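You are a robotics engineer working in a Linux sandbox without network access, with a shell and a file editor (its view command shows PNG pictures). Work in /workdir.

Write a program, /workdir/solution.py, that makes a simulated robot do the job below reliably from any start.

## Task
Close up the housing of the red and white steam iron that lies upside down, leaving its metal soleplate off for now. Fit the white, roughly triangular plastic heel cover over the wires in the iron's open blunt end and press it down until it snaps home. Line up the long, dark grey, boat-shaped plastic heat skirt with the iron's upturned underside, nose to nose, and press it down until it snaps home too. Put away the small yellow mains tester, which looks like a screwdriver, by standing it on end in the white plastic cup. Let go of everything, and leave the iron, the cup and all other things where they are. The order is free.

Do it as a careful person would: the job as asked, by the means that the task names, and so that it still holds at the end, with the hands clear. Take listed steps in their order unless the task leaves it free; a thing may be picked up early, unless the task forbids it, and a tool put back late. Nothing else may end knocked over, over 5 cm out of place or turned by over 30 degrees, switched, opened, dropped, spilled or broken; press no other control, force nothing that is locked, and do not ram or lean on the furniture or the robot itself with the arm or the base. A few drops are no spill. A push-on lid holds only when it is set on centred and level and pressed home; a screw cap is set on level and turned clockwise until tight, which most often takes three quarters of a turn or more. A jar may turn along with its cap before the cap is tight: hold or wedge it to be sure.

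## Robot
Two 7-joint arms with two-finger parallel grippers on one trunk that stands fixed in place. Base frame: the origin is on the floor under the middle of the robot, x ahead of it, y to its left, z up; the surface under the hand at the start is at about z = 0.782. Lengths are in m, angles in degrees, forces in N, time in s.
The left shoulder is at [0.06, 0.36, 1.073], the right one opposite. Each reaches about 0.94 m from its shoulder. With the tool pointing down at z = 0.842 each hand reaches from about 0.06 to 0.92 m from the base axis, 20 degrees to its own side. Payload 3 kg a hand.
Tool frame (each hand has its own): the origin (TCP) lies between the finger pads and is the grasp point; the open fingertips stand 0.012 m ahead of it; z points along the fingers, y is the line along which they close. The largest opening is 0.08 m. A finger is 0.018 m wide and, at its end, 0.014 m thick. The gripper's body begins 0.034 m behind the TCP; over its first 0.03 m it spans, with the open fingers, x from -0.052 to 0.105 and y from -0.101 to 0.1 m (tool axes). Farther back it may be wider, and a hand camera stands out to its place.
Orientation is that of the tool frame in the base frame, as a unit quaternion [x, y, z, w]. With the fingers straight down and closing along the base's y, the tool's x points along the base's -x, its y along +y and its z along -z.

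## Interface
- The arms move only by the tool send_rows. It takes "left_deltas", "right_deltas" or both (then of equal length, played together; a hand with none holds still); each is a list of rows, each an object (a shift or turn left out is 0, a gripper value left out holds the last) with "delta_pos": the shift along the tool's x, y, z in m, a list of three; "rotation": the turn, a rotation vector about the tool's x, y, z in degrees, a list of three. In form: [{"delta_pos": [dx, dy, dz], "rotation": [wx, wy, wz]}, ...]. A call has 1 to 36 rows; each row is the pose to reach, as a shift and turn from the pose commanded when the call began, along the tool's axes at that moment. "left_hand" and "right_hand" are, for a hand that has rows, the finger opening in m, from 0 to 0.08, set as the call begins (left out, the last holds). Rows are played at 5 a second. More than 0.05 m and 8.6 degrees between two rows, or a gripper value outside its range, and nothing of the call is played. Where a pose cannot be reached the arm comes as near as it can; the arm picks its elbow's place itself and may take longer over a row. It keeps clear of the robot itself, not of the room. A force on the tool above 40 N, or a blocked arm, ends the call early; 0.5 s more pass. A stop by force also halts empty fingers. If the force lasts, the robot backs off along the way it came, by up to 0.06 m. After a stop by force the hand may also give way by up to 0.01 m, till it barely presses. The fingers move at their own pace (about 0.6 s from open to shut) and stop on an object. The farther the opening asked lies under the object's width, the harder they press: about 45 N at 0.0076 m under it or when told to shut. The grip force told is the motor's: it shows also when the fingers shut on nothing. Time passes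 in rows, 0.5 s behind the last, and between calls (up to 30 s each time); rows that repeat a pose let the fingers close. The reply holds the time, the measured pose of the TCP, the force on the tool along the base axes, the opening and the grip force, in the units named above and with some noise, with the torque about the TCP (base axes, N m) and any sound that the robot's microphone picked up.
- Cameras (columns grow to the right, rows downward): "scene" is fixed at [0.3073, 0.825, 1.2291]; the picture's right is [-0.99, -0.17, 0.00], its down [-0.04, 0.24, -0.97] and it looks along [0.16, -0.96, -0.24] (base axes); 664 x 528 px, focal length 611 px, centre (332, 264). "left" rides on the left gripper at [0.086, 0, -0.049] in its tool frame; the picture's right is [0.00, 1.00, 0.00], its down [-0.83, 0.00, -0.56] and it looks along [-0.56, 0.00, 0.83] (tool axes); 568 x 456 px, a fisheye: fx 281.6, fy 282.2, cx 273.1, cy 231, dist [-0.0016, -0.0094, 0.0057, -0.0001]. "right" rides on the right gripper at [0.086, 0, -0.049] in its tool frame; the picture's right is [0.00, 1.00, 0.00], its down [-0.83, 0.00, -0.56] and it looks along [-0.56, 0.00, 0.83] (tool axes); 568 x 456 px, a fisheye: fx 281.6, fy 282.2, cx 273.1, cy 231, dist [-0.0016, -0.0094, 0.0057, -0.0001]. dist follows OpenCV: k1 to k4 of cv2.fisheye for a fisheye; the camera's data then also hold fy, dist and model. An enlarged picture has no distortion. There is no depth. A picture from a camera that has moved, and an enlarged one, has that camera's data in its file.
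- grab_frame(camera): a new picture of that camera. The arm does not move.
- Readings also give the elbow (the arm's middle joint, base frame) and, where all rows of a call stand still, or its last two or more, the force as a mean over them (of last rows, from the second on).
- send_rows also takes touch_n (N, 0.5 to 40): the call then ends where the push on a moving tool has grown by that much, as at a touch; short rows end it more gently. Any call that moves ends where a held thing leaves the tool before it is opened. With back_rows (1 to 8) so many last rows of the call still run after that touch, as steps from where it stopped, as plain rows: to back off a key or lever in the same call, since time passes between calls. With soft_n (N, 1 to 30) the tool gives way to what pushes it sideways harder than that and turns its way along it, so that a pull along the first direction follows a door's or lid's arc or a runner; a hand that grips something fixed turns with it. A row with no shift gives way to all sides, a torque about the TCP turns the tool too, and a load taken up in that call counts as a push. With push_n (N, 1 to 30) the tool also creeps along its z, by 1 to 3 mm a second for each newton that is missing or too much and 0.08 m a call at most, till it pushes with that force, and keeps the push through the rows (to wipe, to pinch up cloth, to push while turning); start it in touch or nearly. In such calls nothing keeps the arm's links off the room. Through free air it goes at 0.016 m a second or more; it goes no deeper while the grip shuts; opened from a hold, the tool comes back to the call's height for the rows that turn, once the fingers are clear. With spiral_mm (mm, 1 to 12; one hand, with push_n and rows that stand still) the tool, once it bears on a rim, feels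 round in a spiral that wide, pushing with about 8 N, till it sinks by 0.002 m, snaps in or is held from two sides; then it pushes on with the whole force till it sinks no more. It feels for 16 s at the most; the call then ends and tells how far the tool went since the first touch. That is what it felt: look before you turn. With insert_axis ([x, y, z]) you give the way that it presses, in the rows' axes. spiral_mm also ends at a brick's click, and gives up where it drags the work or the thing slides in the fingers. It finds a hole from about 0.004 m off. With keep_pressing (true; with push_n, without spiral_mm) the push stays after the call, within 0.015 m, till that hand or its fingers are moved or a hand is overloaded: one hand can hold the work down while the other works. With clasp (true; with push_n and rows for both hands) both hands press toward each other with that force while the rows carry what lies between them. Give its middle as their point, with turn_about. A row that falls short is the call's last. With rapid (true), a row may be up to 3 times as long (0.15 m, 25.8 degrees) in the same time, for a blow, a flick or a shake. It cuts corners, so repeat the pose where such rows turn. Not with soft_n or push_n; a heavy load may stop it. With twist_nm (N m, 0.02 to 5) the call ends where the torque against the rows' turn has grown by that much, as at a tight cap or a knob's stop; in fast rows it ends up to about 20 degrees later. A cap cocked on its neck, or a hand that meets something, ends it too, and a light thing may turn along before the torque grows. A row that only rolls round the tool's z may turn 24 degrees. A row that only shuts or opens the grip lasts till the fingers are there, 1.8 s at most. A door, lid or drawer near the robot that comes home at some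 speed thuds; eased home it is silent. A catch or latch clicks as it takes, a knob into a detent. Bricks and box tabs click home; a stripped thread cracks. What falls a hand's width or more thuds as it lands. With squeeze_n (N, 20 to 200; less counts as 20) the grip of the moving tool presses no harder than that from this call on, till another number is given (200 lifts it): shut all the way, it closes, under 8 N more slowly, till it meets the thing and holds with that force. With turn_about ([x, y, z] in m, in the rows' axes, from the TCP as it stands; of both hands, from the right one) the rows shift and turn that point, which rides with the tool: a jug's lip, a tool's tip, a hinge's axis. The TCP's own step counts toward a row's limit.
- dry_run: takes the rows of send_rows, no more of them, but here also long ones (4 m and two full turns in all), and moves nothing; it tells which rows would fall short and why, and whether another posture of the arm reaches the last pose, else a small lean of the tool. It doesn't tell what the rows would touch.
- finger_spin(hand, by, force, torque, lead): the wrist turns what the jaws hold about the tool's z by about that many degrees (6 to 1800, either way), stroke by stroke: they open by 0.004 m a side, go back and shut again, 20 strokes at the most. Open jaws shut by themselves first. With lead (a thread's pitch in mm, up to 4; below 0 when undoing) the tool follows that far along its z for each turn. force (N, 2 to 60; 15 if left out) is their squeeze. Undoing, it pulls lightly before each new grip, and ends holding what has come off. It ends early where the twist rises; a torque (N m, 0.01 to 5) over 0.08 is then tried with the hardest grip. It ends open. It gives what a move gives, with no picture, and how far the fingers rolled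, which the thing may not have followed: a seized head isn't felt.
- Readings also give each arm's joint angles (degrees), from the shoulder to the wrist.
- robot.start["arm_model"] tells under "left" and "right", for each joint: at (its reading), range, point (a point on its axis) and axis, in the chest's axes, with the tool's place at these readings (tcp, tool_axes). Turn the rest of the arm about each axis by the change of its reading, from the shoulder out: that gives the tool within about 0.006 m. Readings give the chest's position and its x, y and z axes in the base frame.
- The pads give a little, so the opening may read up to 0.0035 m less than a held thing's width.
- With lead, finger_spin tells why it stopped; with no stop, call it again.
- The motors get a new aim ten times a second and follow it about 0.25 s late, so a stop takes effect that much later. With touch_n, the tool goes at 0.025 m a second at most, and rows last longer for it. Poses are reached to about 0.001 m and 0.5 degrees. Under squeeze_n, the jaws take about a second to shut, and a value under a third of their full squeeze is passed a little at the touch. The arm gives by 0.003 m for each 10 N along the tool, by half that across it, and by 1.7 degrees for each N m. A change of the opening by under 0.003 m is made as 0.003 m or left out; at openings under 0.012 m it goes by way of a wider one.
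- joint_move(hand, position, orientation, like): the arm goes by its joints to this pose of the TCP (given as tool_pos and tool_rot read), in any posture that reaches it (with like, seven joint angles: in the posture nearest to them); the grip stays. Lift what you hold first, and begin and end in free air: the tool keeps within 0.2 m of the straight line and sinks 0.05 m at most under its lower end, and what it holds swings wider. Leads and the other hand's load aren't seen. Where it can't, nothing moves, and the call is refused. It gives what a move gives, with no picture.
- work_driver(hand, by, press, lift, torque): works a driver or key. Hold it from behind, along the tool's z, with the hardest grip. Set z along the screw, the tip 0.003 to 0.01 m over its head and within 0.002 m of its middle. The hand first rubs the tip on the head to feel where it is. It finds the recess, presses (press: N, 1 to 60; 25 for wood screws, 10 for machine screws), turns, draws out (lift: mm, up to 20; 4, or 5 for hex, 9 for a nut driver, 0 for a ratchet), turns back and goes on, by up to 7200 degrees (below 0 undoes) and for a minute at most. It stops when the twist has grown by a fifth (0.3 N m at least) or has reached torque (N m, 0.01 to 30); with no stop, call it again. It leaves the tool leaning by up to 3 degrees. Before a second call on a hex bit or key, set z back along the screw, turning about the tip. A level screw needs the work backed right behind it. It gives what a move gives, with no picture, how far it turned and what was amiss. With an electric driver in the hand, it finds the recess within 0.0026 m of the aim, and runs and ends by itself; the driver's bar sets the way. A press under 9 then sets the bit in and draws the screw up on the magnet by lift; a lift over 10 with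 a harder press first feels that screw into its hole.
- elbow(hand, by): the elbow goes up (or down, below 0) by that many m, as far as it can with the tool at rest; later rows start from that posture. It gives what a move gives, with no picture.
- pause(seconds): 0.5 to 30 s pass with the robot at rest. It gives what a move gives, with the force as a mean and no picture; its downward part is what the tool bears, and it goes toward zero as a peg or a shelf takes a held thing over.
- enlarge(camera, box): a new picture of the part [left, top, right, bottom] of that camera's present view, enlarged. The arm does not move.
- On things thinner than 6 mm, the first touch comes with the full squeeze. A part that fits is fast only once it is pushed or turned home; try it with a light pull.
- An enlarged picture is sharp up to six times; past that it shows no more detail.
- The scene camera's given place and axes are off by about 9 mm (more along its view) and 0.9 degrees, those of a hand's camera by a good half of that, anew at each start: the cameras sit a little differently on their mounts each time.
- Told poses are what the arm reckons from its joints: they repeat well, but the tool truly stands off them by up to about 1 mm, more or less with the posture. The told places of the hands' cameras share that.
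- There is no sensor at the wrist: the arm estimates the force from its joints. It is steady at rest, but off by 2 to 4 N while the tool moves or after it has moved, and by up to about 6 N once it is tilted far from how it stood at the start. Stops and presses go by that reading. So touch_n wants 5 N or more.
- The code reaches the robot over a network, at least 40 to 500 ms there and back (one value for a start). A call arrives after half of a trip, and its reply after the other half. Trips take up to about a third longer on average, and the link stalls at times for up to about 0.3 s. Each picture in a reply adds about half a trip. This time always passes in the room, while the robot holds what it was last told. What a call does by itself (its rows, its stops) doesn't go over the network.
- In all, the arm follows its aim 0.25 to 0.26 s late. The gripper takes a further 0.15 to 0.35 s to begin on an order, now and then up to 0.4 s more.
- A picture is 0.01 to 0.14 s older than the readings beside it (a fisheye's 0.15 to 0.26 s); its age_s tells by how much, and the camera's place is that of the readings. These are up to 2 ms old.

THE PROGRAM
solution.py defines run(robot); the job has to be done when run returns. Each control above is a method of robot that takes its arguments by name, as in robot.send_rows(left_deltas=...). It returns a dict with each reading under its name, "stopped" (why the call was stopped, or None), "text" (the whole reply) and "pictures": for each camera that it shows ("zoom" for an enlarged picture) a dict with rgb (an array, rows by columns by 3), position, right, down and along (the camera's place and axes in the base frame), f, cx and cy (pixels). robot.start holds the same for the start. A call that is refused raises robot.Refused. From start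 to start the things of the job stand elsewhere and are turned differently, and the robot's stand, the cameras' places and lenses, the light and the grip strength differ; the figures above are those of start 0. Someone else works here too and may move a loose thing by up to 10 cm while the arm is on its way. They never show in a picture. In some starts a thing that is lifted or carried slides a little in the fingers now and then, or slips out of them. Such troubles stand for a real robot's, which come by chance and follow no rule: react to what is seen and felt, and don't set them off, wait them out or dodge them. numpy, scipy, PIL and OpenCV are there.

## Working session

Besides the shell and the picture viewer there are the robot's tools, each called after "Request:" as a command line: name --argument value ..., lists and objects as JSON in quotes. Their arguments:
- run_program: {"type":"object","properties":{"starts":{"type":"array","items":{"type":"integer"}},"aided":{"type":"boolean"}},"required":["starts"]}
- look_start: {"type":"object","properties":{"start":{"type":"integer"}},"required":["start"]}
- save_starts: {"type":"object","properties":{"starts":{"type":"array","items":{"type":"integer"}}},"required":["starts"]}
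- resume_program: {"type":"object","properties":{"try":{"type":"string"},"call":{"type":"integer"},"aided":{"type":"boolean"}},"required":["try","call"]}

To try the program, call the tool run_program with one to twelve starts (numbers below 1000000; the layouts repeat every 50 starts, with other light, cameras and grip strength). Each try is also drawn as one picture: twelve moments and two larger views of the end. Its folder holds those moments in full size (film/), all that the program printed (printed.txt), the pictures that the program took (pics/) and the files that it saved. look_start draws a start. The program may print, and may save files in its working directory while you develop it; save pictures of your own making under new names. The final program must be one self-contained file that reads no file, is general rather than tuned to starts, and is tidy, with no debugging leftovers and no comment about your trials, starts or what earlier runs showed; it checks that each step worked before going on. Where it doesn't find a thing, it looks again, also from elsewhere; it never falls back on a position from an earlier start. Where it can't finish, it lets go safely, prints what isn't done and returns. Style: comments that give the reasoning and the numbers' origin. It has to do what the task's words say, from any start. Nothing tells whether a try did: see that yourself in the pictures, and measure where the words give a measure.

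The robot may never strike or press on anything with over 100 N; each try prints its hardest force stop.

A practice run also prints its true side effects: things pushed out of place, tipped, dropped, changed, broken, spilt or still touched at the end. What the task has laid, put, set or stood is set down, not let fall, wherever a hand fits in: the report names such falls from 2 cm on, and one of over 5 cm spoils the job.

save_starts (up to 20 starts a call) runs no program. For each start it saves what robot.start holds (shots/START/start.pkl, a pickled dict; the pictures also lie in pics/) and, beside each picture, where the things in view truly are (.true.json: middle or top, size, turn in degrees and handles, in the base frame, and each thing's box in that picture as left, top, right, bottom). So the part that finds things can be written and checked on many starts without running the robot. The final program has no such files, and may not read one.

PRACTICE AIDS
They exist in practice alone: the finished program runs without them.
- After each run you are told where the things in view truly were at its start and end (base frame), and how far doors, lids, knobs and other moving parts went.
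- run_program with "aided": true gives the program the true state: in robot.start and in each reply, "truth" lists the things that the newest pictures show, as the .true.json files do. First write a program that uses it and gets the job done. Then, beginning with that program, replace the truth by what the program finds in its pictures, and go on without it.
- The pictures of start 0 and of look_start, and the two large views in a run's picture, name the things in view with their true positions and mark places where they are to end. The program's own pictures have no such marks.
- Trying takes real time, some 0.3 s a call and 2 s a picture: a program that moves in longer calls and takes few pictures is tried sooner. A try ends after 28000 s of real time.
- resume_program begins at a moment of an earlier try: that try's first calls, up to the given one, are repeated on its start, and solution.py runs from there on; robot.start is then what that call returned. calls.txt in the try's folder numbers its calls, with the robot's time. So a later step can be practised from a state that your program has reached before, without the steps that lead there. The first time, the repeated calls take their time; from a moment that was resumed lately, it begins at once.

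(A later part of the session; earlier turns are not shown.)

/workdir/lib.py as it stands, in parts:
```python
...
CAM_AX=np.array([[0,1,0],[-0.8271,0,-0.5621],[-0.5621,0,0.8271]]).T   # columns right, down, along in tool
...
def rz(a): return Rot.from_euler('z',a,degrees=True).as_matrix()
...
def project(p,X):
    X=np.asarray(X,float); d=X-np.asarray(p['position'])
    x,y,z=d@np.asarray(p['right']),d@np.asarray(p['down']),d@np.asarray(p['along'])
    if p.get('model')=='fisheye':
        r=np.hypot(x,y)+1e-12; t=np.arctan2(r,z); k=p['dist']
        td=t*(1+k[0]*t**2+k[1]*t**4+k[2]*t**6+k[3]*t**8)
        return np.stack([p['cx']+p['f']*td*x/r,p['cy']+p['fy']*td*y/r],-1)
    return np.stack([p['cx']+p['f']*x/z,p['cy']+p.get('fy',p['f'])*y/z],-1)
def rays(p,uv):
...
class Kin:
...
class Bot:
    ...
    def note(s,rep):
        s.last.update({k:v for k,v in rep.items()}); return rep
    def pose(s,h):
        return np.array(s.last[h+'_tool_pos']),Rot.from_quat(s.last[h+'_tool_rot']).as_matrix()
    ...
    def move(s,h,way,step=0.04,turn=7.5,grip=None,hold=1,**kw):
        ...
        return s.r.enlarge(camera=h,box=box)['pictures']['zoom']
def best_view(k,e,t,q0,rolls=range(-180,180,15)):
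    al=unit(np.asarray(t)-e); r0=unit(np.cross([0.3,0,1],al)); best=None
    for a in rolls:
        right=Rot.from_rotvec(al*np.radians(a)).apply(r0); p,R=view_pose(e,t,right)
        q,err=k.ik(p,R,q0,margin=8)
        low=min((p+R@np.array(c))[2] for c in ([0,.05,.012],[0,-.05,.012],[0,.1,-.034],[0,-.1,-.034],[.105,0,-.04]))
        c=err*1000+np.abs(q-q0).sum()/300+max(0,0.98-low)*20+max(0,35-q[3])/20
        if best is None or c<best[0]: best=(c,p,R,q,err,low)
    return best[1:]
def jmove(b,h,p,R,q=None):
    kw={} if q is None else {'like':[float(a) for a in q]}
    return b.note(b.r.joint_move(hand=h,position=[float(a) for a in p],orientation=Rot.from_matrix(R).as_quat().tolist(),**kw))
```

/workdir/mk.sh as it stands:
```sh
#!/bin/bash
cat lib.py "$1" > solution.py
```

View /workdir/pics/a.png

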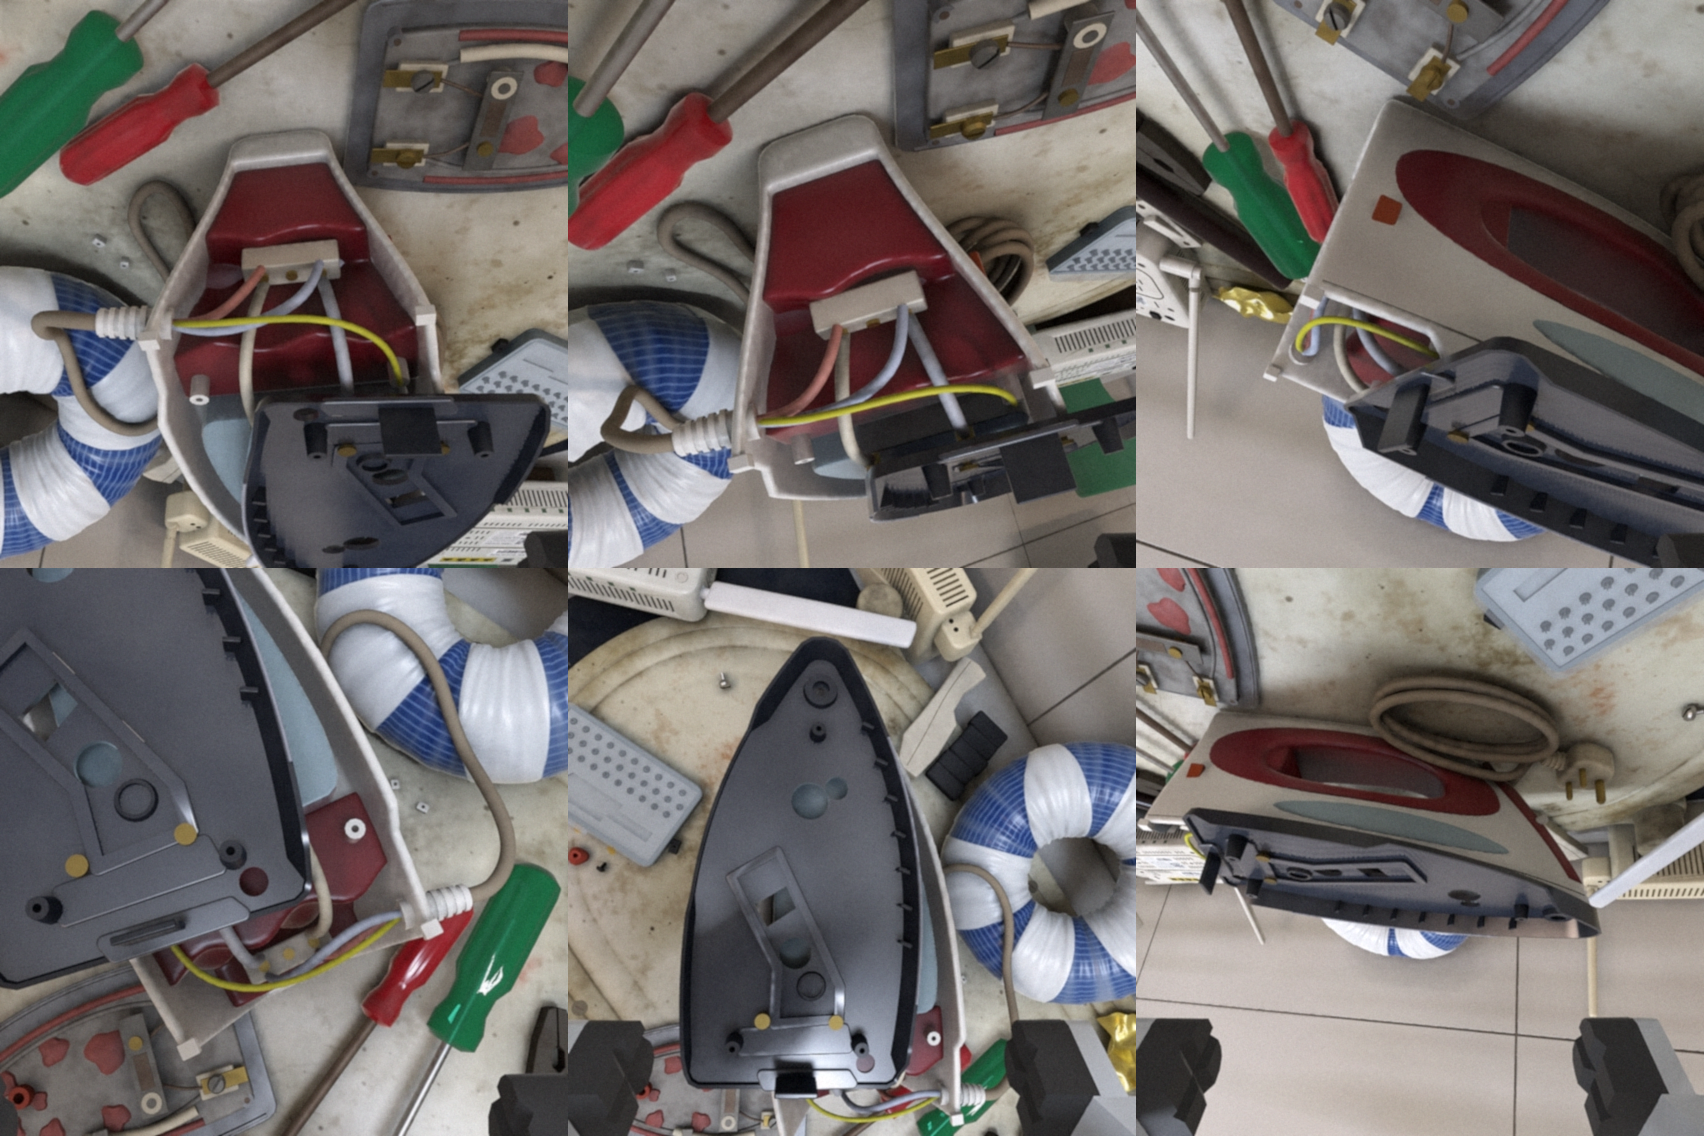

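```bash
cd /workdir; cat > tools.py <<'E'
from lib import *
import json,glob
def load(f):
    p=json.load(open(f.replace('.png','.json'))); p['rgb']=cv2.imread(f)[...,::-1].copy()
    for k in ('position','right','down','along'): p[k]=np.array(p[k])
    return p
def tri(obs):
    A=np.zeros((3,3)); b=np.zeros(3)
    for p,uv in obs:
        d=rays(p,uv); M=np.eye(3)-np.outer(d,d); A+=M; b+=M@p['position']
    X=np.linalg.solve(A,b); return X,[np.round(project(p,X)-uv,1) for p,uv in obs]
def rect(p,O,ax,ay,xr,yr,res=0.0003,grid=0.01,gain=1.0):
    xs=np.arange(xr[0],xr[1],res); ys=np.arange(yr[1],yr[0],-res)
    X=np.asarray(O)+xs[None,:,None]*np.asarray(ax)+ys[:,None,None]*np.asarray(ay)
    uv=project(p,X).astype(np.float32)
    im=cv2.remap(p['rgb'],uv[...,0],uv[...,1],cv2.INTER_CUBIC)
    im=np.clip(255*(im/255.)**(1/gain),0,255).astype(np.uint8)
    if grid:
        ov=im.copy()
        for i in range(int(np.ceil(xr[0]/grid)),int(xr[1]/grid)+1):
            u=int(round((i*grid-xr[0])/res)); cv2.line(ov,(u,0),(u,len(ys)),(0,255,0) if i%5 else (255,255,0),1)
            if i%2==0: cv2.putText(im,str(round(i*grid*1000)),(u-10,12),0,0.35,(255,0,255),1);cv2.putText(ov,str(round(i*grid*1000)),(u-10,12),0,0.35,(255,0,255),1)
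        for i in range(int(np.ceil(yr[0]/grid)),int(yr[1]/grid)+1):
            v=int(round((yr[1]-i*grid)/res)); cv2.line(ov,(0,v),(len(xs),v),(0,255,0) if i%5 else (255,255,0),1)
            if i%2==0: cv2.putText(im,str(round(i*grid*1000)),(0,v+4),0,0.35,(255,0,255),1);cv2.putText(ov,str(round(i*grid*1000)),(0,v+4),0,0.35,(255,0,255),1)
        im=cv2.addWeighted(im,0.7,ov,0.3,0)
    return im
def save(ims,cols=None,name='pics/a.png',scale=1):
    cols=cols or len(ims); h=max(i.shape[0] for i in ims); w=max(i.shape[1] for i in ims)
    rows=-(-len(ims)//cols); out=np.zeros((rows*h,cols*w,3),np.uint8)
    for k,i in enumerate(ims): out[k//cols*h:k//cols*h+i.shape[0],k%cols*w:k%cols*w+i.shape[1]]=i
    if scale!=1: out=cv2.resize(out,None,fx=scale,fy=scale,interpolation=cv2.INTER_AREA)
    cv2.imwrite(name,out[...,::-1])
E
python3 - <<'E'
from tools import *
P=[load(f) for f in sorted(glob.glob('runs/006_start25/pics/*zoom*.png'))]
H=np.array([0.901,-0.066,0.867]); Rh=rz(66)
def T(n,*o):
    X,r=tri([(P[i],np.array([u-568*(i%3),v-568*(i//3)],float)) for i,u,v in o]); print(n,((X-H)@Rh*1000).round(1),r)
T('lug cord',(0,149,344),(1,738,465),(2,1271,376),(3,433,930),(4,957,1120))
T('lug near',(0,427,319),(1,1043,377),(2,1307,303),(3,188,1051))
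T('post',(0,198,398),(1,803,459),(3,354,828),(4,933,1038))
T('redbottom cord',(0,232,168),(1,771,195))
T('redbottom near',(0,325,162),(1,877,161))
T('bottom near',(0,325,130),(1,860,116),(2,1395,98))
T('term',(0,292,275),(1,872,322),(3,290,953))
T('contact1',(3,185,833),(4,835,1021),(0,345,449))
T('contact2',(3,76,865),(4,762,1021),(0,437,448))
E
```

```text
lug cord [-142.4  -42.3   57.7] [array([12.6, -7.7]), array([18.5,  0.4]), array([ 1.8, -4.6]), array([15.3, -3.4]), array([9.2, 1.1])]
lug near [-141.9   55.2   58.8] [array([ 8.6, -3.8]), array([14.1,  8.2]), array([ 7.4, -3. ]), array([19.5, -6.8])]
post [-94.7 -34.2  52.8] [array([12.7, -6.2]), array([13.7, -3.5]), array([15.1, -3.4]), array([ 8.3, -0.6])]
redbottom cord [-137.3  -20.   -38.4] [array([0.3, 0. ]), array([-0.4,  0. ])]
redbottom near [-133.8   22.   -40. ] [array([-0.7, -0. ]), array([ 0.8, -0.2])]
bottom near [-141.3   22.5  -55.9] [array([-3.1, -2.4]), array([ 4.8, -0.9]), array([1. , 2.5])]
term [-126.6    7.4   18.7] [array([ 7.1, -3.8]), array([10.8, -0. ]), array([13.9, -6.7])]
contact1 [-71.4  26.7  71.4] [array([ 9.9, -5.3]), array([ 6.6, -0.3]), array([17.8, -1.9])]
contact2 [-65.6  65.4  72.3] [array([10.3, -6.1]), array([ 6.7, -0.8]), array([18.1,  0.2])]
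```

```bash
cd /workdir; python3 - <<'E'
from tools import *
import pickle
for s in range(0,50,6):
    st=pickle.load(open(f'shots/{s}/start.pkl','rb'))
    for h in ('left','right'):
        p=st['pictures'][h]; R=Rot.from_quat(st[h+'_tool_rot']).as_matrix()
        print(s,h,(R.T@(p['position']-st[h+'_tool_pos'])).round(4),(R.T@p['along']).round(3),(R.T@p['right']).round(3),p['f'],p['cx'],p['cy'],p['rgb'].shape,p.get('model'))
E
cat >> lib.py <<'E'
def corrected(p,c):
    Rt=p['tool']; D=Rt@Rot.from_rotvec(c[3:]).as_matrix()@Rt.T; q=dict(p)
    q['position']=p['position']+Rt@c[:3]
    for k in ('right','down','along'): q[k]=D@p[k]
    return q
def plane_points(p,uv,z):
    d=rays(p,uv); return p['position']+d*((z-p['position'][2])/d[...,2])[...,None]
def top_view(p,centre,half,res):
    a=np.arange(-half,half,res); X=np.stack(np.broadcast_arrays(centre[0]+a[None,:],centre[1]-a[:,None],centre[2]),-1)
    uv=project(p,X).astype(np.float32); H,W=p['rgb'].shape[:2]
    ok=(uv[...,0]>2)&(uv[...,0]<W-3)&(uv[...,1]>2)&(uv[...,1]<H-3)&((X-p['position'])@p['along']>0)
    return cv2.remap(p['rgb'],uv[...,0],uv[...,1],cv2.INTER_CUBIC),uv,ok
def features(p,centre,half=0.3,res=0.0007):
    im,uv,ok=top_view(p,centre,half,res)
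    g=cv2.createCLAHE(2.0,(8,8)).apply(cv2.cvtColor(im,cv2.COLOR_RGB2GRAY))
    kp,de=cv2.SIFT_create(3000,contrastThreshold=0.02).detectAndCompute(g,cv2.erode(ok.astype(np.uint8),np.ones((15,15))))
    xy=np.array([k.pt for k in kp]); X=np.column_stack([centre[0]-half+xy[:,0]*res,centre[1]+half-xy[:,1]*res,np.full(len(xy),centre[2])])
    return project(p,X),de
def pair_gap(pa,pb,da,db):
    base=pb['position']-pa['position']; n=np.cross(da,db); s=np.linalg.norm(n,axis=1)+1e-9
    ta=np.einsum('ij,ij->i',np.cross(base,db),n)/s**2; tb=np.einsum('ij,ij->i',np.cross(base,da),n)/s**2
    return (n@base)/s,ta,tb
def match_all(P,centre,**kw):
    F=[features(p,centre,**kw) for p in P]; M=[]
    for i in range(len(P)):
        for j in range(i):
            m=[a for a,b in cv2.BFMatcher().knnMatch(F[i][1],F[j][1],k=2) if a.distance<0.75*b.distance]
            if len(m)<8: continue
            ua=F[i][0][[a.queryIdx for a in m]]; ub=F[j][0][[a.trainIdx for a in m]]
            da,db=rays(P[i],ua),rays(P[j],ub); g,ta,tb=pair_gap(P[i],P[j],da,db)
            z=P[i]['position'][2]+ta*da[:,2]
            ok=(np.abs(g)<0.025)&(ta>0.1)&(tb>0.1)&(np.abs(z-centre[2])<0.17)
            if ok.sum()>=6: M.append((i,j,ua[ok],ub[ok]))
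    return M
def calibrate(P,M):
    def res(c):
        Q=[corrected(p,c) for p in P]
        return np.concatenate([pair_gap(Q[i],Q[j],rays(Q[i],a),rays(Q[j],b))[0]*1000 for i,j,a,b in M]+[c[:3]/0.01,c[3:]/0.02])
    c=np.zeros(6)
    for s in (3,1,0.4):
        o=least_squares(res,c,loss='cauchy',f_scale=s,x_scale=0.01); c=o.x
    r=res(c); return c,r,np.sqrt(np.diag(np.linalg.inv(o.jac.T@o.jac)))
E
cat >> tools.py <<'E'
def load_run(d,h):
    out=[];R=None
    for f in sorted(glob.glob(d+'/pics/*.png')):
        if f.endswith(h+'.png'):
            p=load(f); R=Rot.from_matrix(np.column_stack([p['right'],p['down'],p['along']])@CAM_AX.T).as_matrix(); pos=p['position']
        elif f.endswith('zoom.png'):
            p=load(f)
            if R is None or np.linalg.norm(p['position']-pos)>0.001: continue
        else: continue
        p['tool']=R; p['file']=f; out.append(p)
    return out
E
python3 - <<'E'
from tools import *
import time
A=load_run('runs/006_start25','right')
for P in ([p for p in A if 'model' in p],[p for p in A if 'model' not in p]):
    t=time.time(); M=match_all(P,[0.8,-0.1,0.81]); print([(i,j,len(a)) for i,j,a,b in M])
    c,r,sd=calibrate(P,M); print(c[:3]*1000,np.degrees(c[3:]),np.median(np.abs(r)),len(r),(sd*1000).round(2),time.time()-t)
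E
```

```text
0 left [ 0.0866  0.0015 -0.0491] [-0.562  0.     0.827] [0.001 1.    0.001] 281.6 273.1 231.0 (456, 568, 3) fisheye
0 right [ 0.0852  0.     -0.0492] [-0.562 -0.     0.827] [0.    1.    0.001] 281.6 273.1 231.0 (456, 568, 3) fisheye
6 left [ 0.0873  0.0006 -0.0493] [-0.562  0.001  0.827] [ 0.001  1.    -0.   ] 281.6 273.1 231.0 (456, 568, 3) fisheye
6 right [ 0.0853  0.0005 -0.0493] [-0.563  0.001  0.826] [ 0.001  1.    -0.   ] 281.6 273.1 231.0 (456, 568, 3) fisheye
12 left [ 0.087   0.0005 -0.0488] [-0.561 -0.     0.828] [-0.001  1.    -0.   ] 281.6 273.1 231.0 (456, 568, 3) fisheye
12 right [ 0.0856  0.001  -0.0489] [-0.561  0.     0.828] [-0.001  1.    -0.001] 281.6 273.1 231.0 (456, 568, 3) fisheye
18 left [ 0.0852 -0.0011 -0.049 ] [-0.563  0.     0.826] [-0.     1.    -0.001] 281.6 273.1 231.0 (456, 568, 3) fisheye
18 right [ 0.0868 -0.     -0.0494] [-0.564 -0.     0.826] [0. 1. 0.] 281.6 273.1 231.0 (456, 568, 3) fisheye
24 left [ 0.0864 -0.0017 -0.0493] [-0.562  0.002  0.827] [ 0.002  1.    -0.001] 281.6 273.1 231.0 (456, 568, 3) fisheye
24 right [ 0.0869  0.0004 -0.0492] [-0.562  0.002  0.827] [ 0.002  1.    -0.002] 281.6 273.1 231.0 (456, 568, 3) fisheye
30 left [ 0.0847  0.0003 -0.049 ] [-0.562  0.001  0.827] [ 0.001  1.    -0.   ] 281.6 273.1 231.0 (456, 568, 3) fisheye
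30 right [ 0.086  -0.0006 -0.0493] [-0.562  0.     0.827] [ 0.  1. -0.] 281.6 273.1 231.0 (456, 568, 3) fisheye
36 left [ 0.0845 -0.0003 -0.0491] [-0.563 -0.001  0.826] [-0.     1.     0.001] 281.6 273.1 231.0 (456, 568, 3) fisheye
36 right [ 0.0864 -0.0009 -0.0492] [-0.563 -0.002  0.827] [-0.002  1.     0.001] 281.6 273.1 231.0 (456, 568, 3) fisheye
42 left [ 0.0856 -0.0008 -0.0491] [-0.563 -0.001  0.826] [-0.001  1.     0.001] 281.6 273.1 231.0 (456, 568, 3) fisheye
42 right [ 0.0867  0.0001 -0.0492] [-0.563 -0.002  0.827] [-0.     1.     0.002] 281.6 273.1 231.0 (456, 568, 3) fisheye
48 left [ 0.0863 -0.0016 -0.0491] [-0.563 -0.001  0.827] [-0.001  1.     0.   ] 281.6 273.1 231.0 (456, 568, 3) fisheye
48 right [ 0.087   0.0009 -0.0493] [-0.563 -0.001  0.826] [-0.001  1.     0.   ] 281.6 273.1 231.0 (456, 568, 3) fisheye
[(1, 0, 60), (2, 0, 23), (2, 1, 114), (3, 0, 41), (3, 1, 36), (3, 2, 13), (4, 0, 28), (4, 1, 77), (4, 2, 27), (4, 3, 32), (5, 0, 27), (5, 1, 47), (5, 2, 18), (5, 3, 37), (5, 4, 128), (6, 0, 30), (6, 1, 14), (6, 2, 12), (6, 3, 63), (6, 4, 17), (6, 5, 32)]
[2.40704364 5.51102647 4.49277636] [ 0.07350497 -0.232783    0.08586705] 0.9203618893261816 882 [0.35 0.28 0.59 0.73 1.13 0.86] 2.6375741958618164
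[(1, 0, 72), (2, 0, 10), (2, 1, 9), (3, 0, 15), (3, 2, 7), (4, 0, 18), (4, 1, 7), (4, 3, 35), (5, 0, 34), (5, 1, 33), (5, 2, 15), (5, 4, 20)]
[2.54578714 5.28425221 3.62058633] [ 0.08749448 -0.17375751  0.1083139 ] 0.640972084427174 281 [1.32 1.1  2.9  3.31 4.71 3.22] 1.3988800048828125
```

```bash
cd /workdir; cat >> lib.py <<'E'
import pickle
class Log:
    def __init__(s,b): s.b=b; s.P=[]
    def tag(s,h,p):
        p=dict(p); p['tcp'],p['tool']=s.b.pose(h); p['hand']=h; p['q']=s.b.last[h+'_joint angles']; s.P.append(p); return p
    def grab(s,h): return s.tag(h,s.b.note(s.b.r.grab_frame(camera=h))['pictures'][h])
    def zoom(s,h,X,half,pic): return s.tag(h,s.b.zoom(h,X,half,pic))
    def dump(s,n='log.pkl'): pickle.dump(s.P,open(n,'wb'))
E
cat > e1.py <<'E'
VIEWS=(([-0.30,0.01,0.16],[-0.13,0,0.01],100),([-0.33,0.01,0.07],[-0.14,0,0.0],100),([-0.14,0.22,0.09],[-0.12,0,0.01],100),([-0.14,0.007,0.24],[-0.11,0.007,0.05],90),([-0.05,0.05,0.26],[-0.03,0.03,0.06],110),([0.06,0.02,0.26],[0.08,0.02,0.06],110),([0.08,0.25,0.10],[0.08,0.0,0.04],100),([-0.05,0.25,0.10],[-0.05,0.0,0.05],100),([-0.22,-0.10,0.18],[-0.10,0.0,0.05],100))
def run(robot):
    b=Bot(robot); H=np.array([0.901,-0.066,0.867]); Rh=rz(66); L=Log(b)
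    W=lambda v:H+Rh@np.array(v,float)
    h='right'; k=Kin(robot.start,h)
    rep=b.move('left',[([0.5,0.45,1.15],None)]); print(list(rep['pictures']))
    C=np.array([0.541,0.099,0.789])
    V=[(W(e),W(t),half) for e,t,half in VIEWS]+[(C+np.array(e),C,100) for e in ([0,0,0.24],[-0.12,-0.1,0.17],[0.12,-0.1,0.17])]
    for e,t,half in V:
        p,R,q,err,low=best_view(k,e,t,np.array(b.last[h+'_joint angles']),floor=t[2]+0.06)
        try: rep=jmove(b,h,p,R,q)
        except robot.Refused as x: print(x); continue
        b.note(robot.pause(seconds=0.5))
        pic=L.grab(h); pp,RR=b.pose(h); print((RR.T@(pic['position']-pp)).round(4),(RR.T@pic['along']).round(3),rep['stopped'])
        L.zoom(h,t,half,pic)
    L.dump()
E
sed -i 's/rolls=range(-180,180,15)):/rolls=range(-180,180,15),floor=0.98):/; s/max(0,0.98-low)/max(0,floor-low)/' lib.py
./mk.sh e1.py; python3 - <<'E'
from solution import *
import pickle
st=pickle.load(open('shots/25/start.pkl','rb')); k=Kin(st,'right'); q=k.at
H=np.array([0.901,-0.066,0.867]); Rh=rz(66)
W=lambda v:H+Rh@np.array(v,float)
for eye,tg,half in VIEWS:
    p,R,q,err,low=best_view(k,W(eye),W(tg),q,floor=W(tg)[2]+0.06); print(((p-H)@Rh).round(3),R[:,2].round(2),q.round(),round(err,4),round(low,3))
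E
```

```text
[-0.205  0.014  0.133] [ 0.23  0.17 -0.96] [  2.  33.   7.  86.   6.  47. -69.] 0.0 0.981
[-0.233 -0.007  0.079] [ 0.14  0.59 -0.79] [-13.  43.  16.  81.  32.  54. -73.] 0.0001 0.919
[-0.138  0.122  0.1  ] [ 0.59 -0.1  -0.8 ] [ 69.  39. -52. 112.  27.  13.  32.] 0.0 0.939
[-0.164  0.029  0.146] [ 0.5   0.44 -0.74] [ 45.  37. -43.  94.  79.  41. 104.] 0.0 1.001
[-0.083  0.052  0.167] [ 0.45  0.48 -0.75] [ 47.  41. -42.  85.  73.  43.  99.] 0.0 1.021
[0.026 0.025 0.167] [ 0.31  0.56 -0.77] [ 42.  70. -65.  45.  97.  68. 111.] 0.0231 1.025
[0.074 0.154 0.121] [ 0.65 -0.2  -0.73] [ 73.  88. -90.  63.  65.  54.  47.] 0.0 0.948
[-0.045  0.154  0.125] [ 0.61 -0.35 -0.71] [ 87.  88. -90.  91.  65.  51.  25.] 0.0 0.947
[-0.168 -0.022  0.15 ] [ 0.24  0.43 -0.87] [  42.   66.  -73.   66.   91.   82. -158.] 0.0 0.982
```

Request:
run_program --starts '[25]'

```text
start 25: the program ran to its end; ended at 51 s after 46 calls; force stops 0; side effects: none; picture: runs/007_start25/film.png
truly, at the start (base frame, m): steam iron housing middle [0.901, -0.066, 0.867], turned 66.0 degrees; yellow mains tester middle [0.486, -0.13, 0.788], turned -90.0 degrees; plastic cup middle [0.378, -0.028, 0.83], turned 92.0 degrees; iron heel cover middle [0.541, 0.099, 0.789], turned -56.0 degrees; red steam seal middle [0.733, 0.062, 0.809], turned -90.0 degrees; black rag middle [0.676, -0.425, 0.799], its own corners [[0.662, -0.26, 0.785], [0.586, -0.575, 0.785], [0.706, -0.574, 0.785], [0.779, -0.282, 0.809]], 56% lying open; bit case lid middle [0.779, 0.1, 0.819], turned to -0.0 degrees (shut 0.0, open 165.0); iron soleplate middle [0.713, -0.135, 0.815], turned 147.0 degrees; screwdriver bit case middle [0.776, 0.108, 0.81], turned -63.0 degrees; steel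 terminal screw middle [0.767, -0.193, 0.823], turned to 0.0 degrees (shut 0.0, open 1080.0); iron heat skirt middle [0.882, -0.034, 0.941], turned 57.0 degrees; small screw middle [0.776, -0.327, 0.809], turned -140.0 degrees; brass terminal screw middle [0.789, -0.16, 0.823], turned to 360.0 degrees (shut 0.0, open 1080.0)
truly, at the end (base frame, m): steam iron housing middle [0.905, -0.088, 0.867], turned 73.0 degrees; yellow mains tester middle [0.486, -0.13, 0.788], turned -90.0 degrees; plastic cup middle [0.378, -0.028, 0.83], turned 92.0 degrees; iron heel cover middle [0.541, 0.099, 0.789], turned -56.0 degrees; red steam seal middle [0.733, 0.062, 0.809], turned -90.0 degrees; small screw middle [0.744, 0.046, 0.809], turned 120.0 degrees; bit case lid middle [0.779, 0.1, 0.819], turned to -0.0 degrees (shut 0.0, open 165.0); size one star driver bit middle [0.761, 0.149, 0.813], turned -63.0 degrees; size two star driver bit middle [0.766, 0.139, 0.813], turned -63.0 degrees; size three star driver bit middle [0.771, 0.129, 0.813], turned -63.0 degrees; screwdriver bit case middle [0.776, 0.108, 0.81], turned -63.0 degrees; size four star driver bit middle [0.776, 0.119, 0.813], turned -63.0 degrees; size five star driver bit middle [0.782, 0.109, 0.813], turned -63.0 degrees; size six star driver bit middle [0.787, 0.099, 0.813], turned -63.0 degrees; size one cross driver bit middle [0.773, 0.15, 0.813], turned -63.0 degrees; size two cross driver bit middle [0.778, 0.14, 0.813], turned -63.0 degrees
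truly, parts that move: bit case lid turns from 0 (shut) to 165 (open) degrees: -0 at the start, -0 to -0 on the way, -0 at the end; steel terminal screw turns from 0 (shut) to 1080 (open) degrees: 0 at the start, 0 to 0 on the way, 0 at the end; brass terminal screw turns from 0 (shut) to 1080 (open) degrees: 360 at the start, 360 to 360 on the way, 360 at the end; pliers handle turns from 0 (shut) to 32 (open) degrees: 0 at the start, 0 to 0 on the way, 0 at the end; old switch rocker turns from -9 (shut) to 9 (open) degrees: -9 at the start, -9 to -9 on the way, -9 at the end; skirt's live contact slides from 0 (shut) to 2 (open) mm: -0 at the start, -0 to -0 on the way, -0 at the end; housing's live stud slides from 0 (shut) to 2 (open) mm: -0 at the start, -0 to -0 on the way, -0 at the end; housing's neutral stud slides from 0 (shut) to 2 (open) mm: -0 at the start, -0 to -0 on the way, -0 at the end
[]
[ 0.0858  0.0003 -0.0493] [-0.563  0.     0.827] None
[ 0.0859  0.0007 -0.0489] [-0.563 -0.     0.827] None
[ 0.0863 -0.     -0.0495] [-0.565  0.     0.825] None
[ 0.0858 -0.0004 -0.0495] [-0.56   0.001  0.828] None
[ 0.0859 -0.0006 -0.0496] [-0.56   0.002  0.829] None
it found no way there; nothing moved
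[ 0.0865 -0.0002 -0.0497] [-0.564  0.001  0.826] None
[ 0.0863  0.     -0.05  ] [-0.563  0.001  0.827] None
[ 0.0853  0.0007 -0.0492] [-0.562 -0.001  0.827] None
[ 0.0855 -0.0007 -0.0495] [-0.562  0.001  0.827] None
[ 0.0859  0.0001 -0.0498] [-0.561 -0.001  0.828] None
[ 0.0854  0.0005 -0.0491] [-0.56  -0.002  0.828] None
```

```bash
cd /workdir; cat runs/007_start25/calls.txt | tr '\n' ';'; python3 - <<'E'
from tools import *
import pickle
P=pickle.load(open('runs/007_start25/log.pkl','rb'))
Z=[p for p in P if 'model' not in p]
save([cv2.resize(p['rgb'],(420,420),interpolation=cv2.INTER_AREA) for p in Z],4)
E
```

```text
1 2.7 s send_rows;2 5.5 s joint_move;3 6.6 s pause;4 6.7 s grab_frame;5 6.9 s enlarge;6 8.6 s joint_move;7 9.7 s pause;8 9.8 s grab_frame;9 10.0 s enlarge;10 13.4 s joint_move;11 14.5 s pause;12 14.7 s grab_frame;13 14.9 s enlarge;14 17.6 s joint_move;15 18.7 s pause;16 18.9 s grab_frame;17 19.1 s enlarge;18 20.6 s joint_move;19 21.7 s pause;20 21.9 s grab_frame;21 22.1 s enlarge;22 24.7 s joint_move;23 25.8 s pause;24 25.9 s grab_frame;25 26.1 s enlarge;26 28.0 s joint_move;27 29.2 s pause;28 29.3 s grab_frame;29 29.5 s enlarge;30 34.8 s joint_move;31 35.9 s pause;32 36.1 s grab_frame;33 36.2 s enlarge;34 39.5 s joint_move;35 40.6 s pause;36 40.7 s grab_frame;37 40.9 s enlarge;38 44.7 s joint_move;39 45.8 s pause;40 45.9 s grab_frame;41 46.1 s enlarge;42 49.2 s joint_move;43 50.4 s pause;44 50.5 s grab_frame;45 50.7 s enlarge;
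```

View /workdir/pics/a.png

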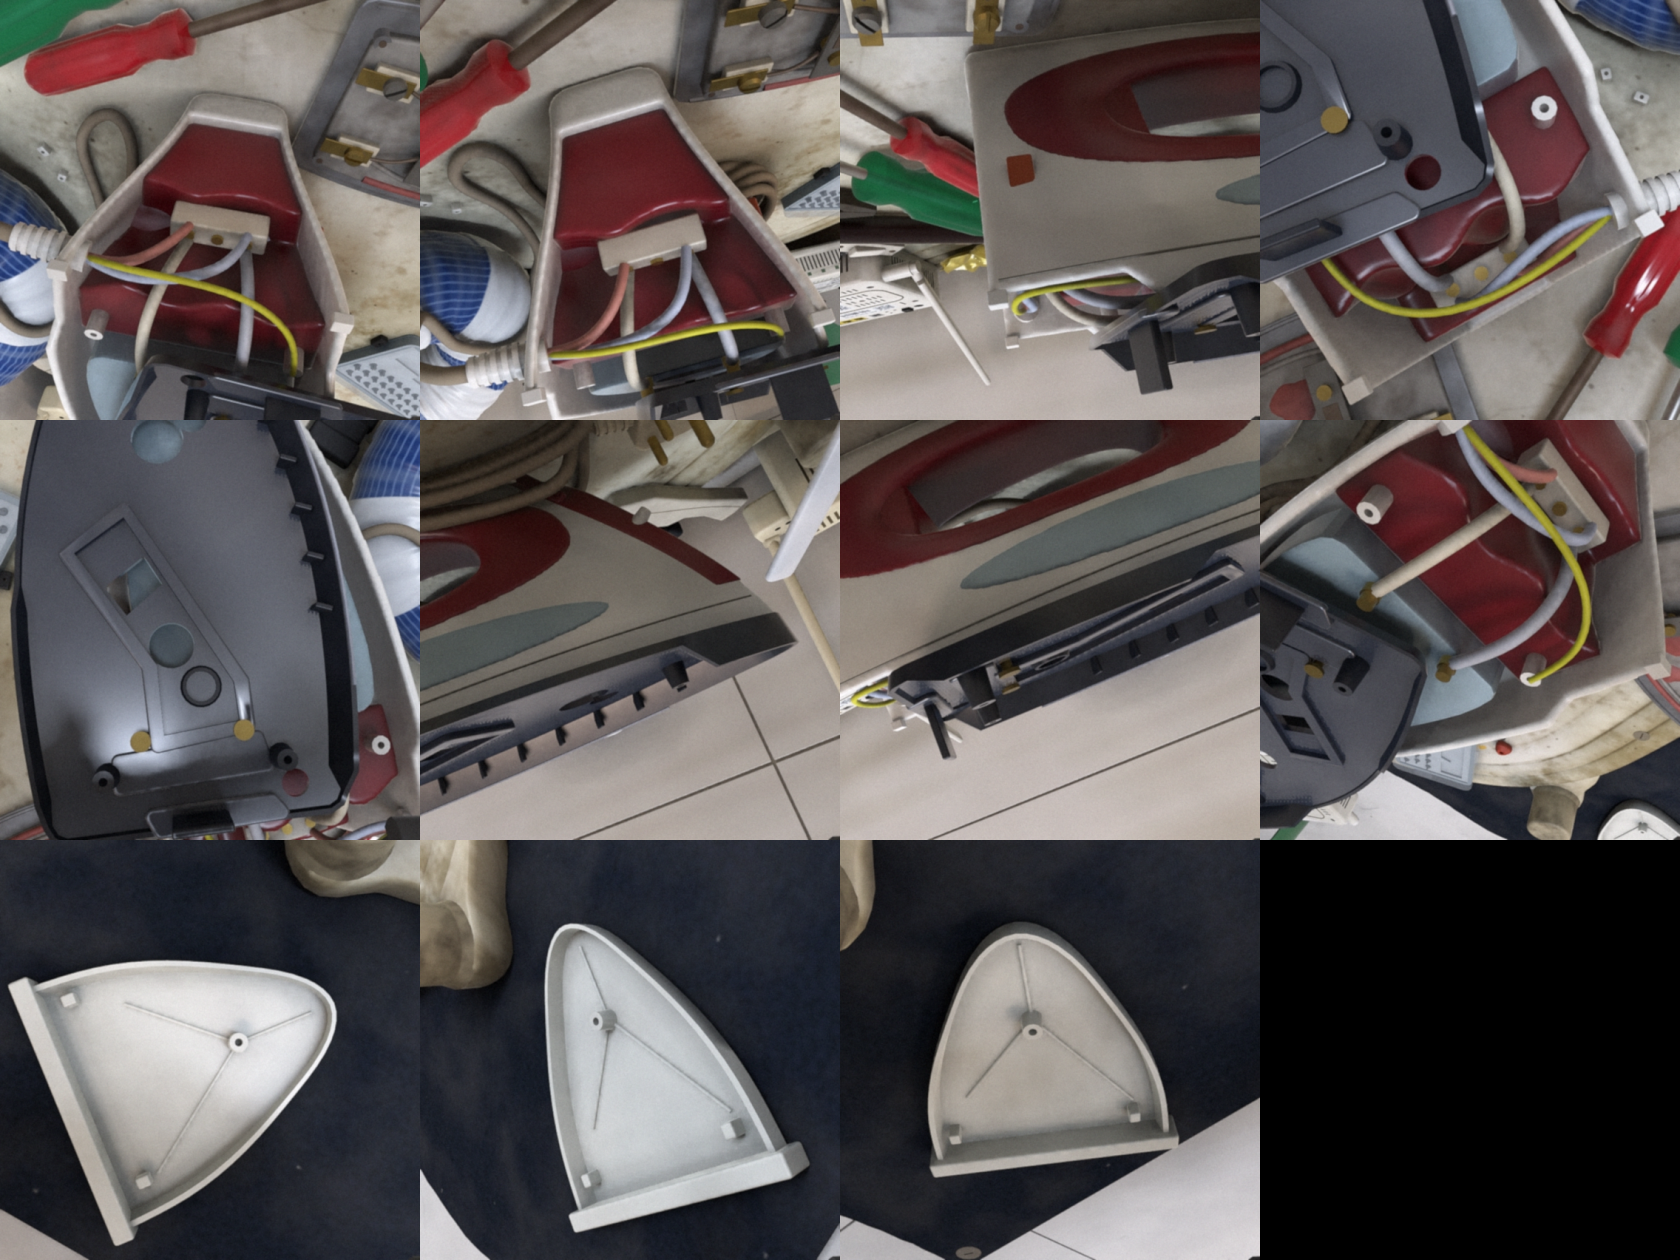

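View /workdir/runs/007_start25/film.png

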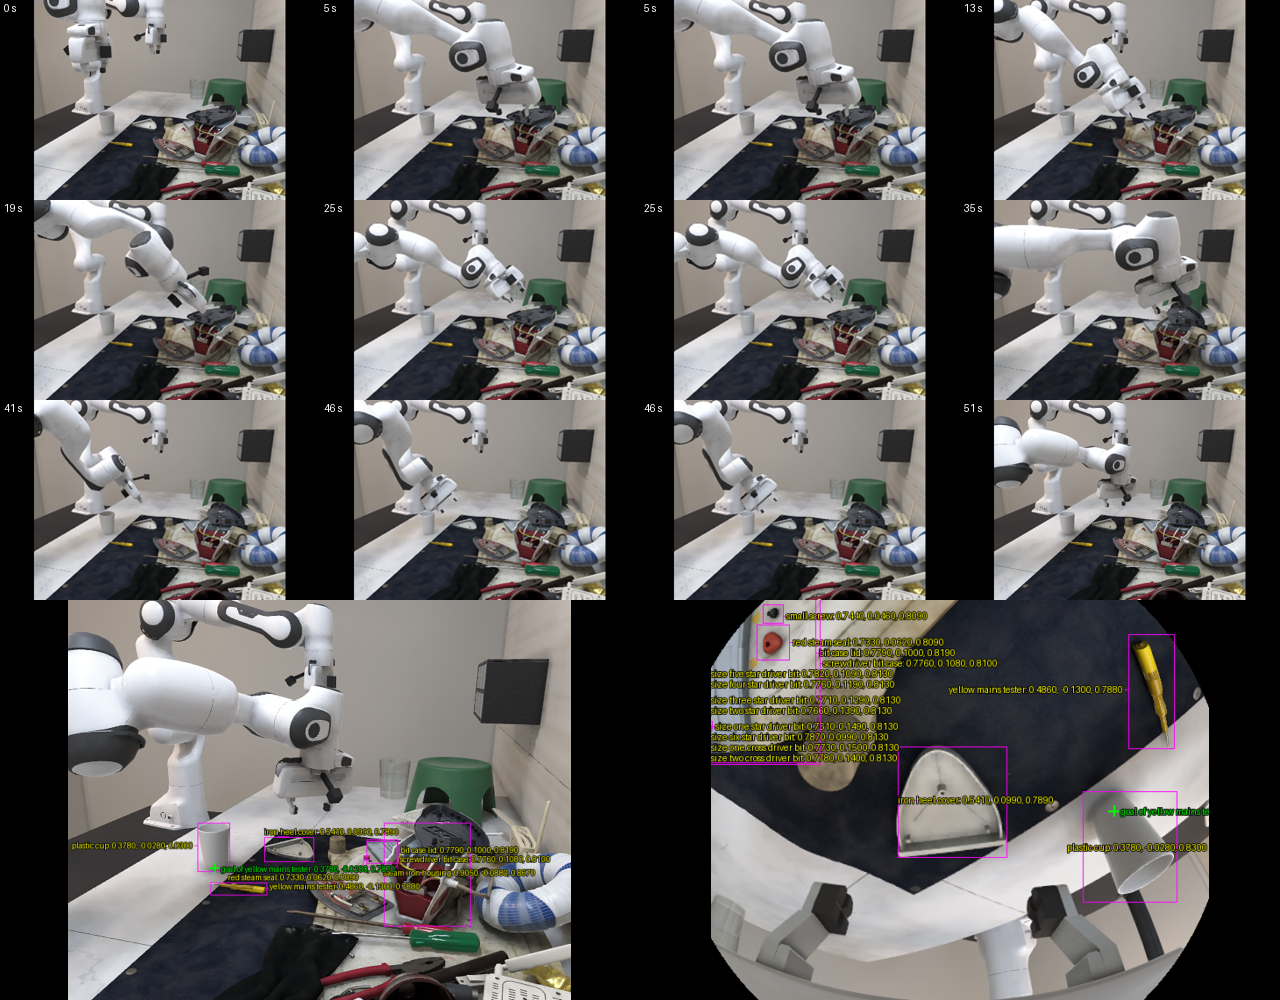

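```bash
cd /workdir; cat > m1.py <<'E'
from tools import *
import pickle
A=pickle.load(open('runs/007_start25/log.pkl','rb'))
F=[p for p in A if 'model' in p]; Z=[p for p in A if 'model' not in p]
P=F[:7]+Z[:7]
M=match_all(P,[0.8,-0.1,0.81]); M=[m for m in M if m[0]-m[1]!=7]
c,r,sd=calibrate(P,M); print(c[:3]*1000,np.degrees(c[3:]),np.median(np.abs(r)),len(r),(sd*1000).round(2))
Z=[corrected(p,c) for p in Z]; F=[corrected(p,c) for p in F]
Z6=[corrected(p,c) for p in load_run('runs/006_start25','right') if 'model' not in p]
pickle.dump((Z,F,Z6),open('m1.pkl','wb'))
P=Z6
H=np.array([0.901,-0.066,0.867]); Rh=rz(66)
def T(n,*o):
    X,r=tri([(P[i],np.array([u-568*(i%3),v-568*(i//3)],float)) for i,u,v in o]); print(n,((X-H)@Rh*1000).round(1),np.array(r).ravel())
T('lug cord',(0,149,344),(1,738,465),(2,1271,376),(3,433,930),(4,957,1120))
T('lug near',(0,427,319),(1,1043,377),(2,1307,303),(3,188,1051))
T('post',(0,198,398),(1,803,459),(3,354,828),(4,933,1038))
T('term',(0,292,275),(1,872,322),(3,290,953))
T('contact1',(3,185,833),(4,835,1021),(0,345,449))
T('contact2',(3,76,865),(4,762,1021),(0,437,448))
ex,ey,ez=Rh.T
save([rect(Z[1],H-0.142*ex,-ey,ez,(-0.075,0.065),(-0.07,0.09),0.00025),rect(Z[2],H+0.055*ey,-ex,ez,(0.05,0.16),(-0.07,0.09),0.00025,gain=1.4),rect(Z[3],H+0.06*ez,-ey,ex,(-0.075,0.065),(-0.16,-0.0),0.00025)])
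E
python3 m1.py
```

```text
[2.43405408 5.95541301 2.39936016] [ 0.13557304 -0.12064128  0.16255689] 0.4446731100360944 867 [0.53 0.23 0.54 0.69 0.97 1.12]
lug cord [-139.9  -43.    54.9] [-1.  -1.6  1.7  2.5 -1.9 -1.3 -1.4 -2.1  0.1 -0.6]
lug near [-140.4   57.4   55.2] [-1.1 -1.8  0.7  5.6  0.3 -3.9 -1.  -1. ]
post [-92.8 -34.8  51. ] [ 0.7 -0.5 -0.   0.3  0.6 -0.3  0.  -0. ]
term [-126.     9.    16.3] [-1.2 -0.9 -0.5  1.  -1.8  0.2]
contact1 [-70.1  24.6  68.1] [ 0.2 -1.1  0.3  0.5  0.8 -0.4]
contact2 [-64.4  63.9  68.4] [ 1.3 -0.8  0.3  0.1  1.5  0. ]
```

View /workdir/pics/a.png

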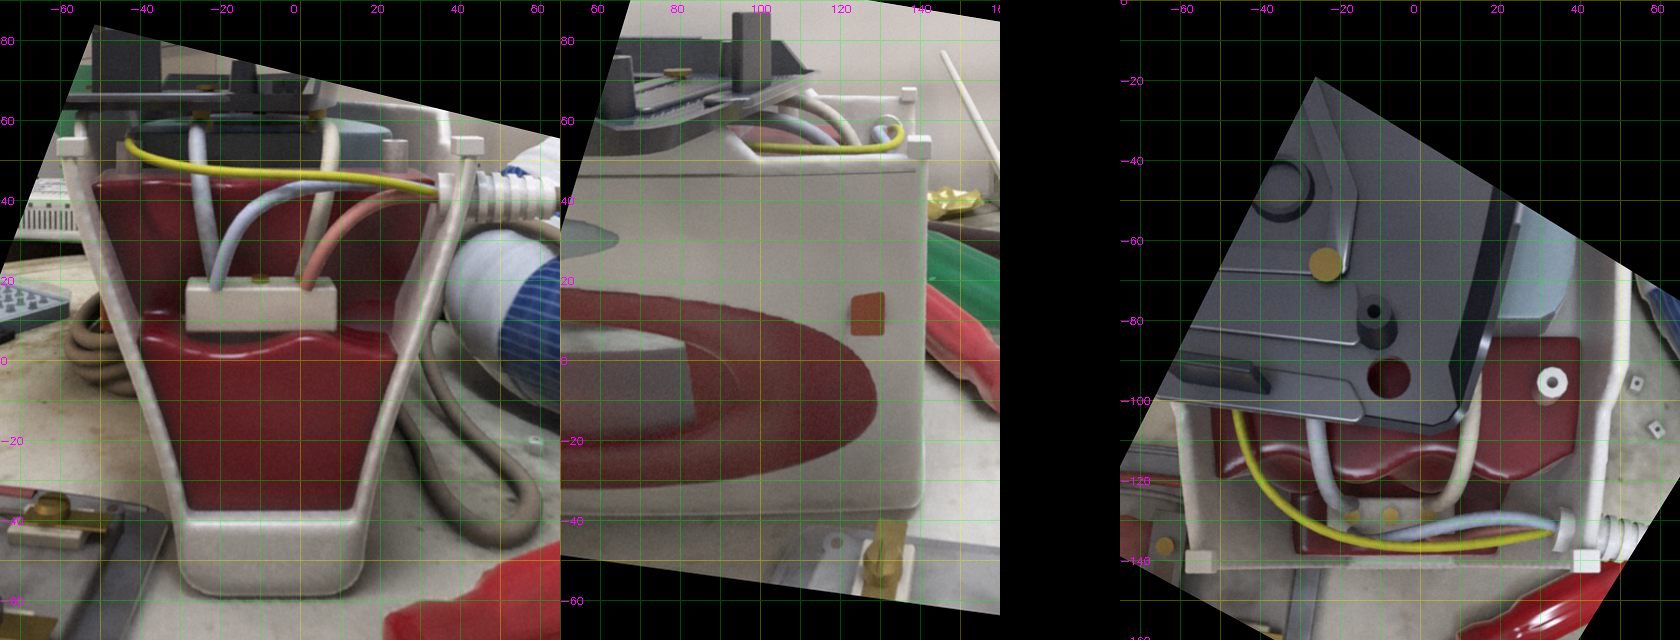

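```bash
cd /workdir; cat > m2.py <<'E'
from tools import *
import pickle
Z,F,Z6=pickle.load(open('m1.pkl','rb'))
C=np.array([0.541,0.099,0.789]); ex,ey,ez=rz(-56).T
print(ex,ey)
save([rect(Z[8],C+0.005*ez,ex,ey,(-0.07,0.07),(-0.07,0.07),0.00025),rect(Z[9],C+0.005*ez,ex,ey,(-0.07,0.07),(-0.07,0.07),0.00025),rect(Z[10],C+0.005*ez,ex,ey,(-0.07,0.07),(-0.07,0.07),0.00025)])
def T(n,*o):
    X,r=tri([(Z[i],np.array([u-420*(i%4),v-420*(i//4)],float)*568/420) for i,u,v in o]); print(n,((X-C)@rz(-56)*1000).round(1),np.array(r).ravel())
T('boss',(8,238,1042),(9,597,1021),(10,1032,1032))
T('blockA',(8,68,1000),(9,586,1181),(10,954,1135))
T('blockB',(8,144,1181),(9,733,1131),(10,1134,1114))
T('tip',(8,333,1003),(9,568,926),(10,1020,934))
T('barA outer',(8,8,983),(9,576,1232),(10,934,1177))
T('barB outer',(8,115,1247),(9,795,1179),(10,1179,1145))
T('barA inner',(8,25,976),(9,569,1214),(10,930,1164))
T('barB inner',(8,131,1240),(9,786,1158),(10,1177,1135))
E
python3 m2.py
```

```text
[ 0.5591929  -0.82903757 -0.        ] [0.82903757 0.5591929  0.        ]
boss [16.8  5.6  3.9] [-0.9 -0.4 -0.3 -0.7  0.6 -0.1]
blockA [-55.   29.8   1.3] [-0.3 -2.1  2.6 -2.8  0.1  3.1]
blockB [-28.7 -51.6   0.4] [-2.2 -0.2 -0.2 -2.7  0.5  0.3]
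tip [58.7 17.9  1.9] [-1.7  4.  -3.1  1.1 -1.5 -4. ]
barA outer [-78.7  37.2   7.5] [-1.8  1.2 -0.8 -1.3 -0.3 -0.6]
barB outer [-41.8 -77.2   6.6] [-0.9 -0.4  1.6 -3.6 -0.7  1.8]
barA inner [-70.7  39.9   6.8] [ 0.6  0.3  1.3 -1.  -1.2  1.8]
barB inner [-35.2 -74.5   5.9] [-2.  -1.8  1.1 -3.7  1.   1.6]
```

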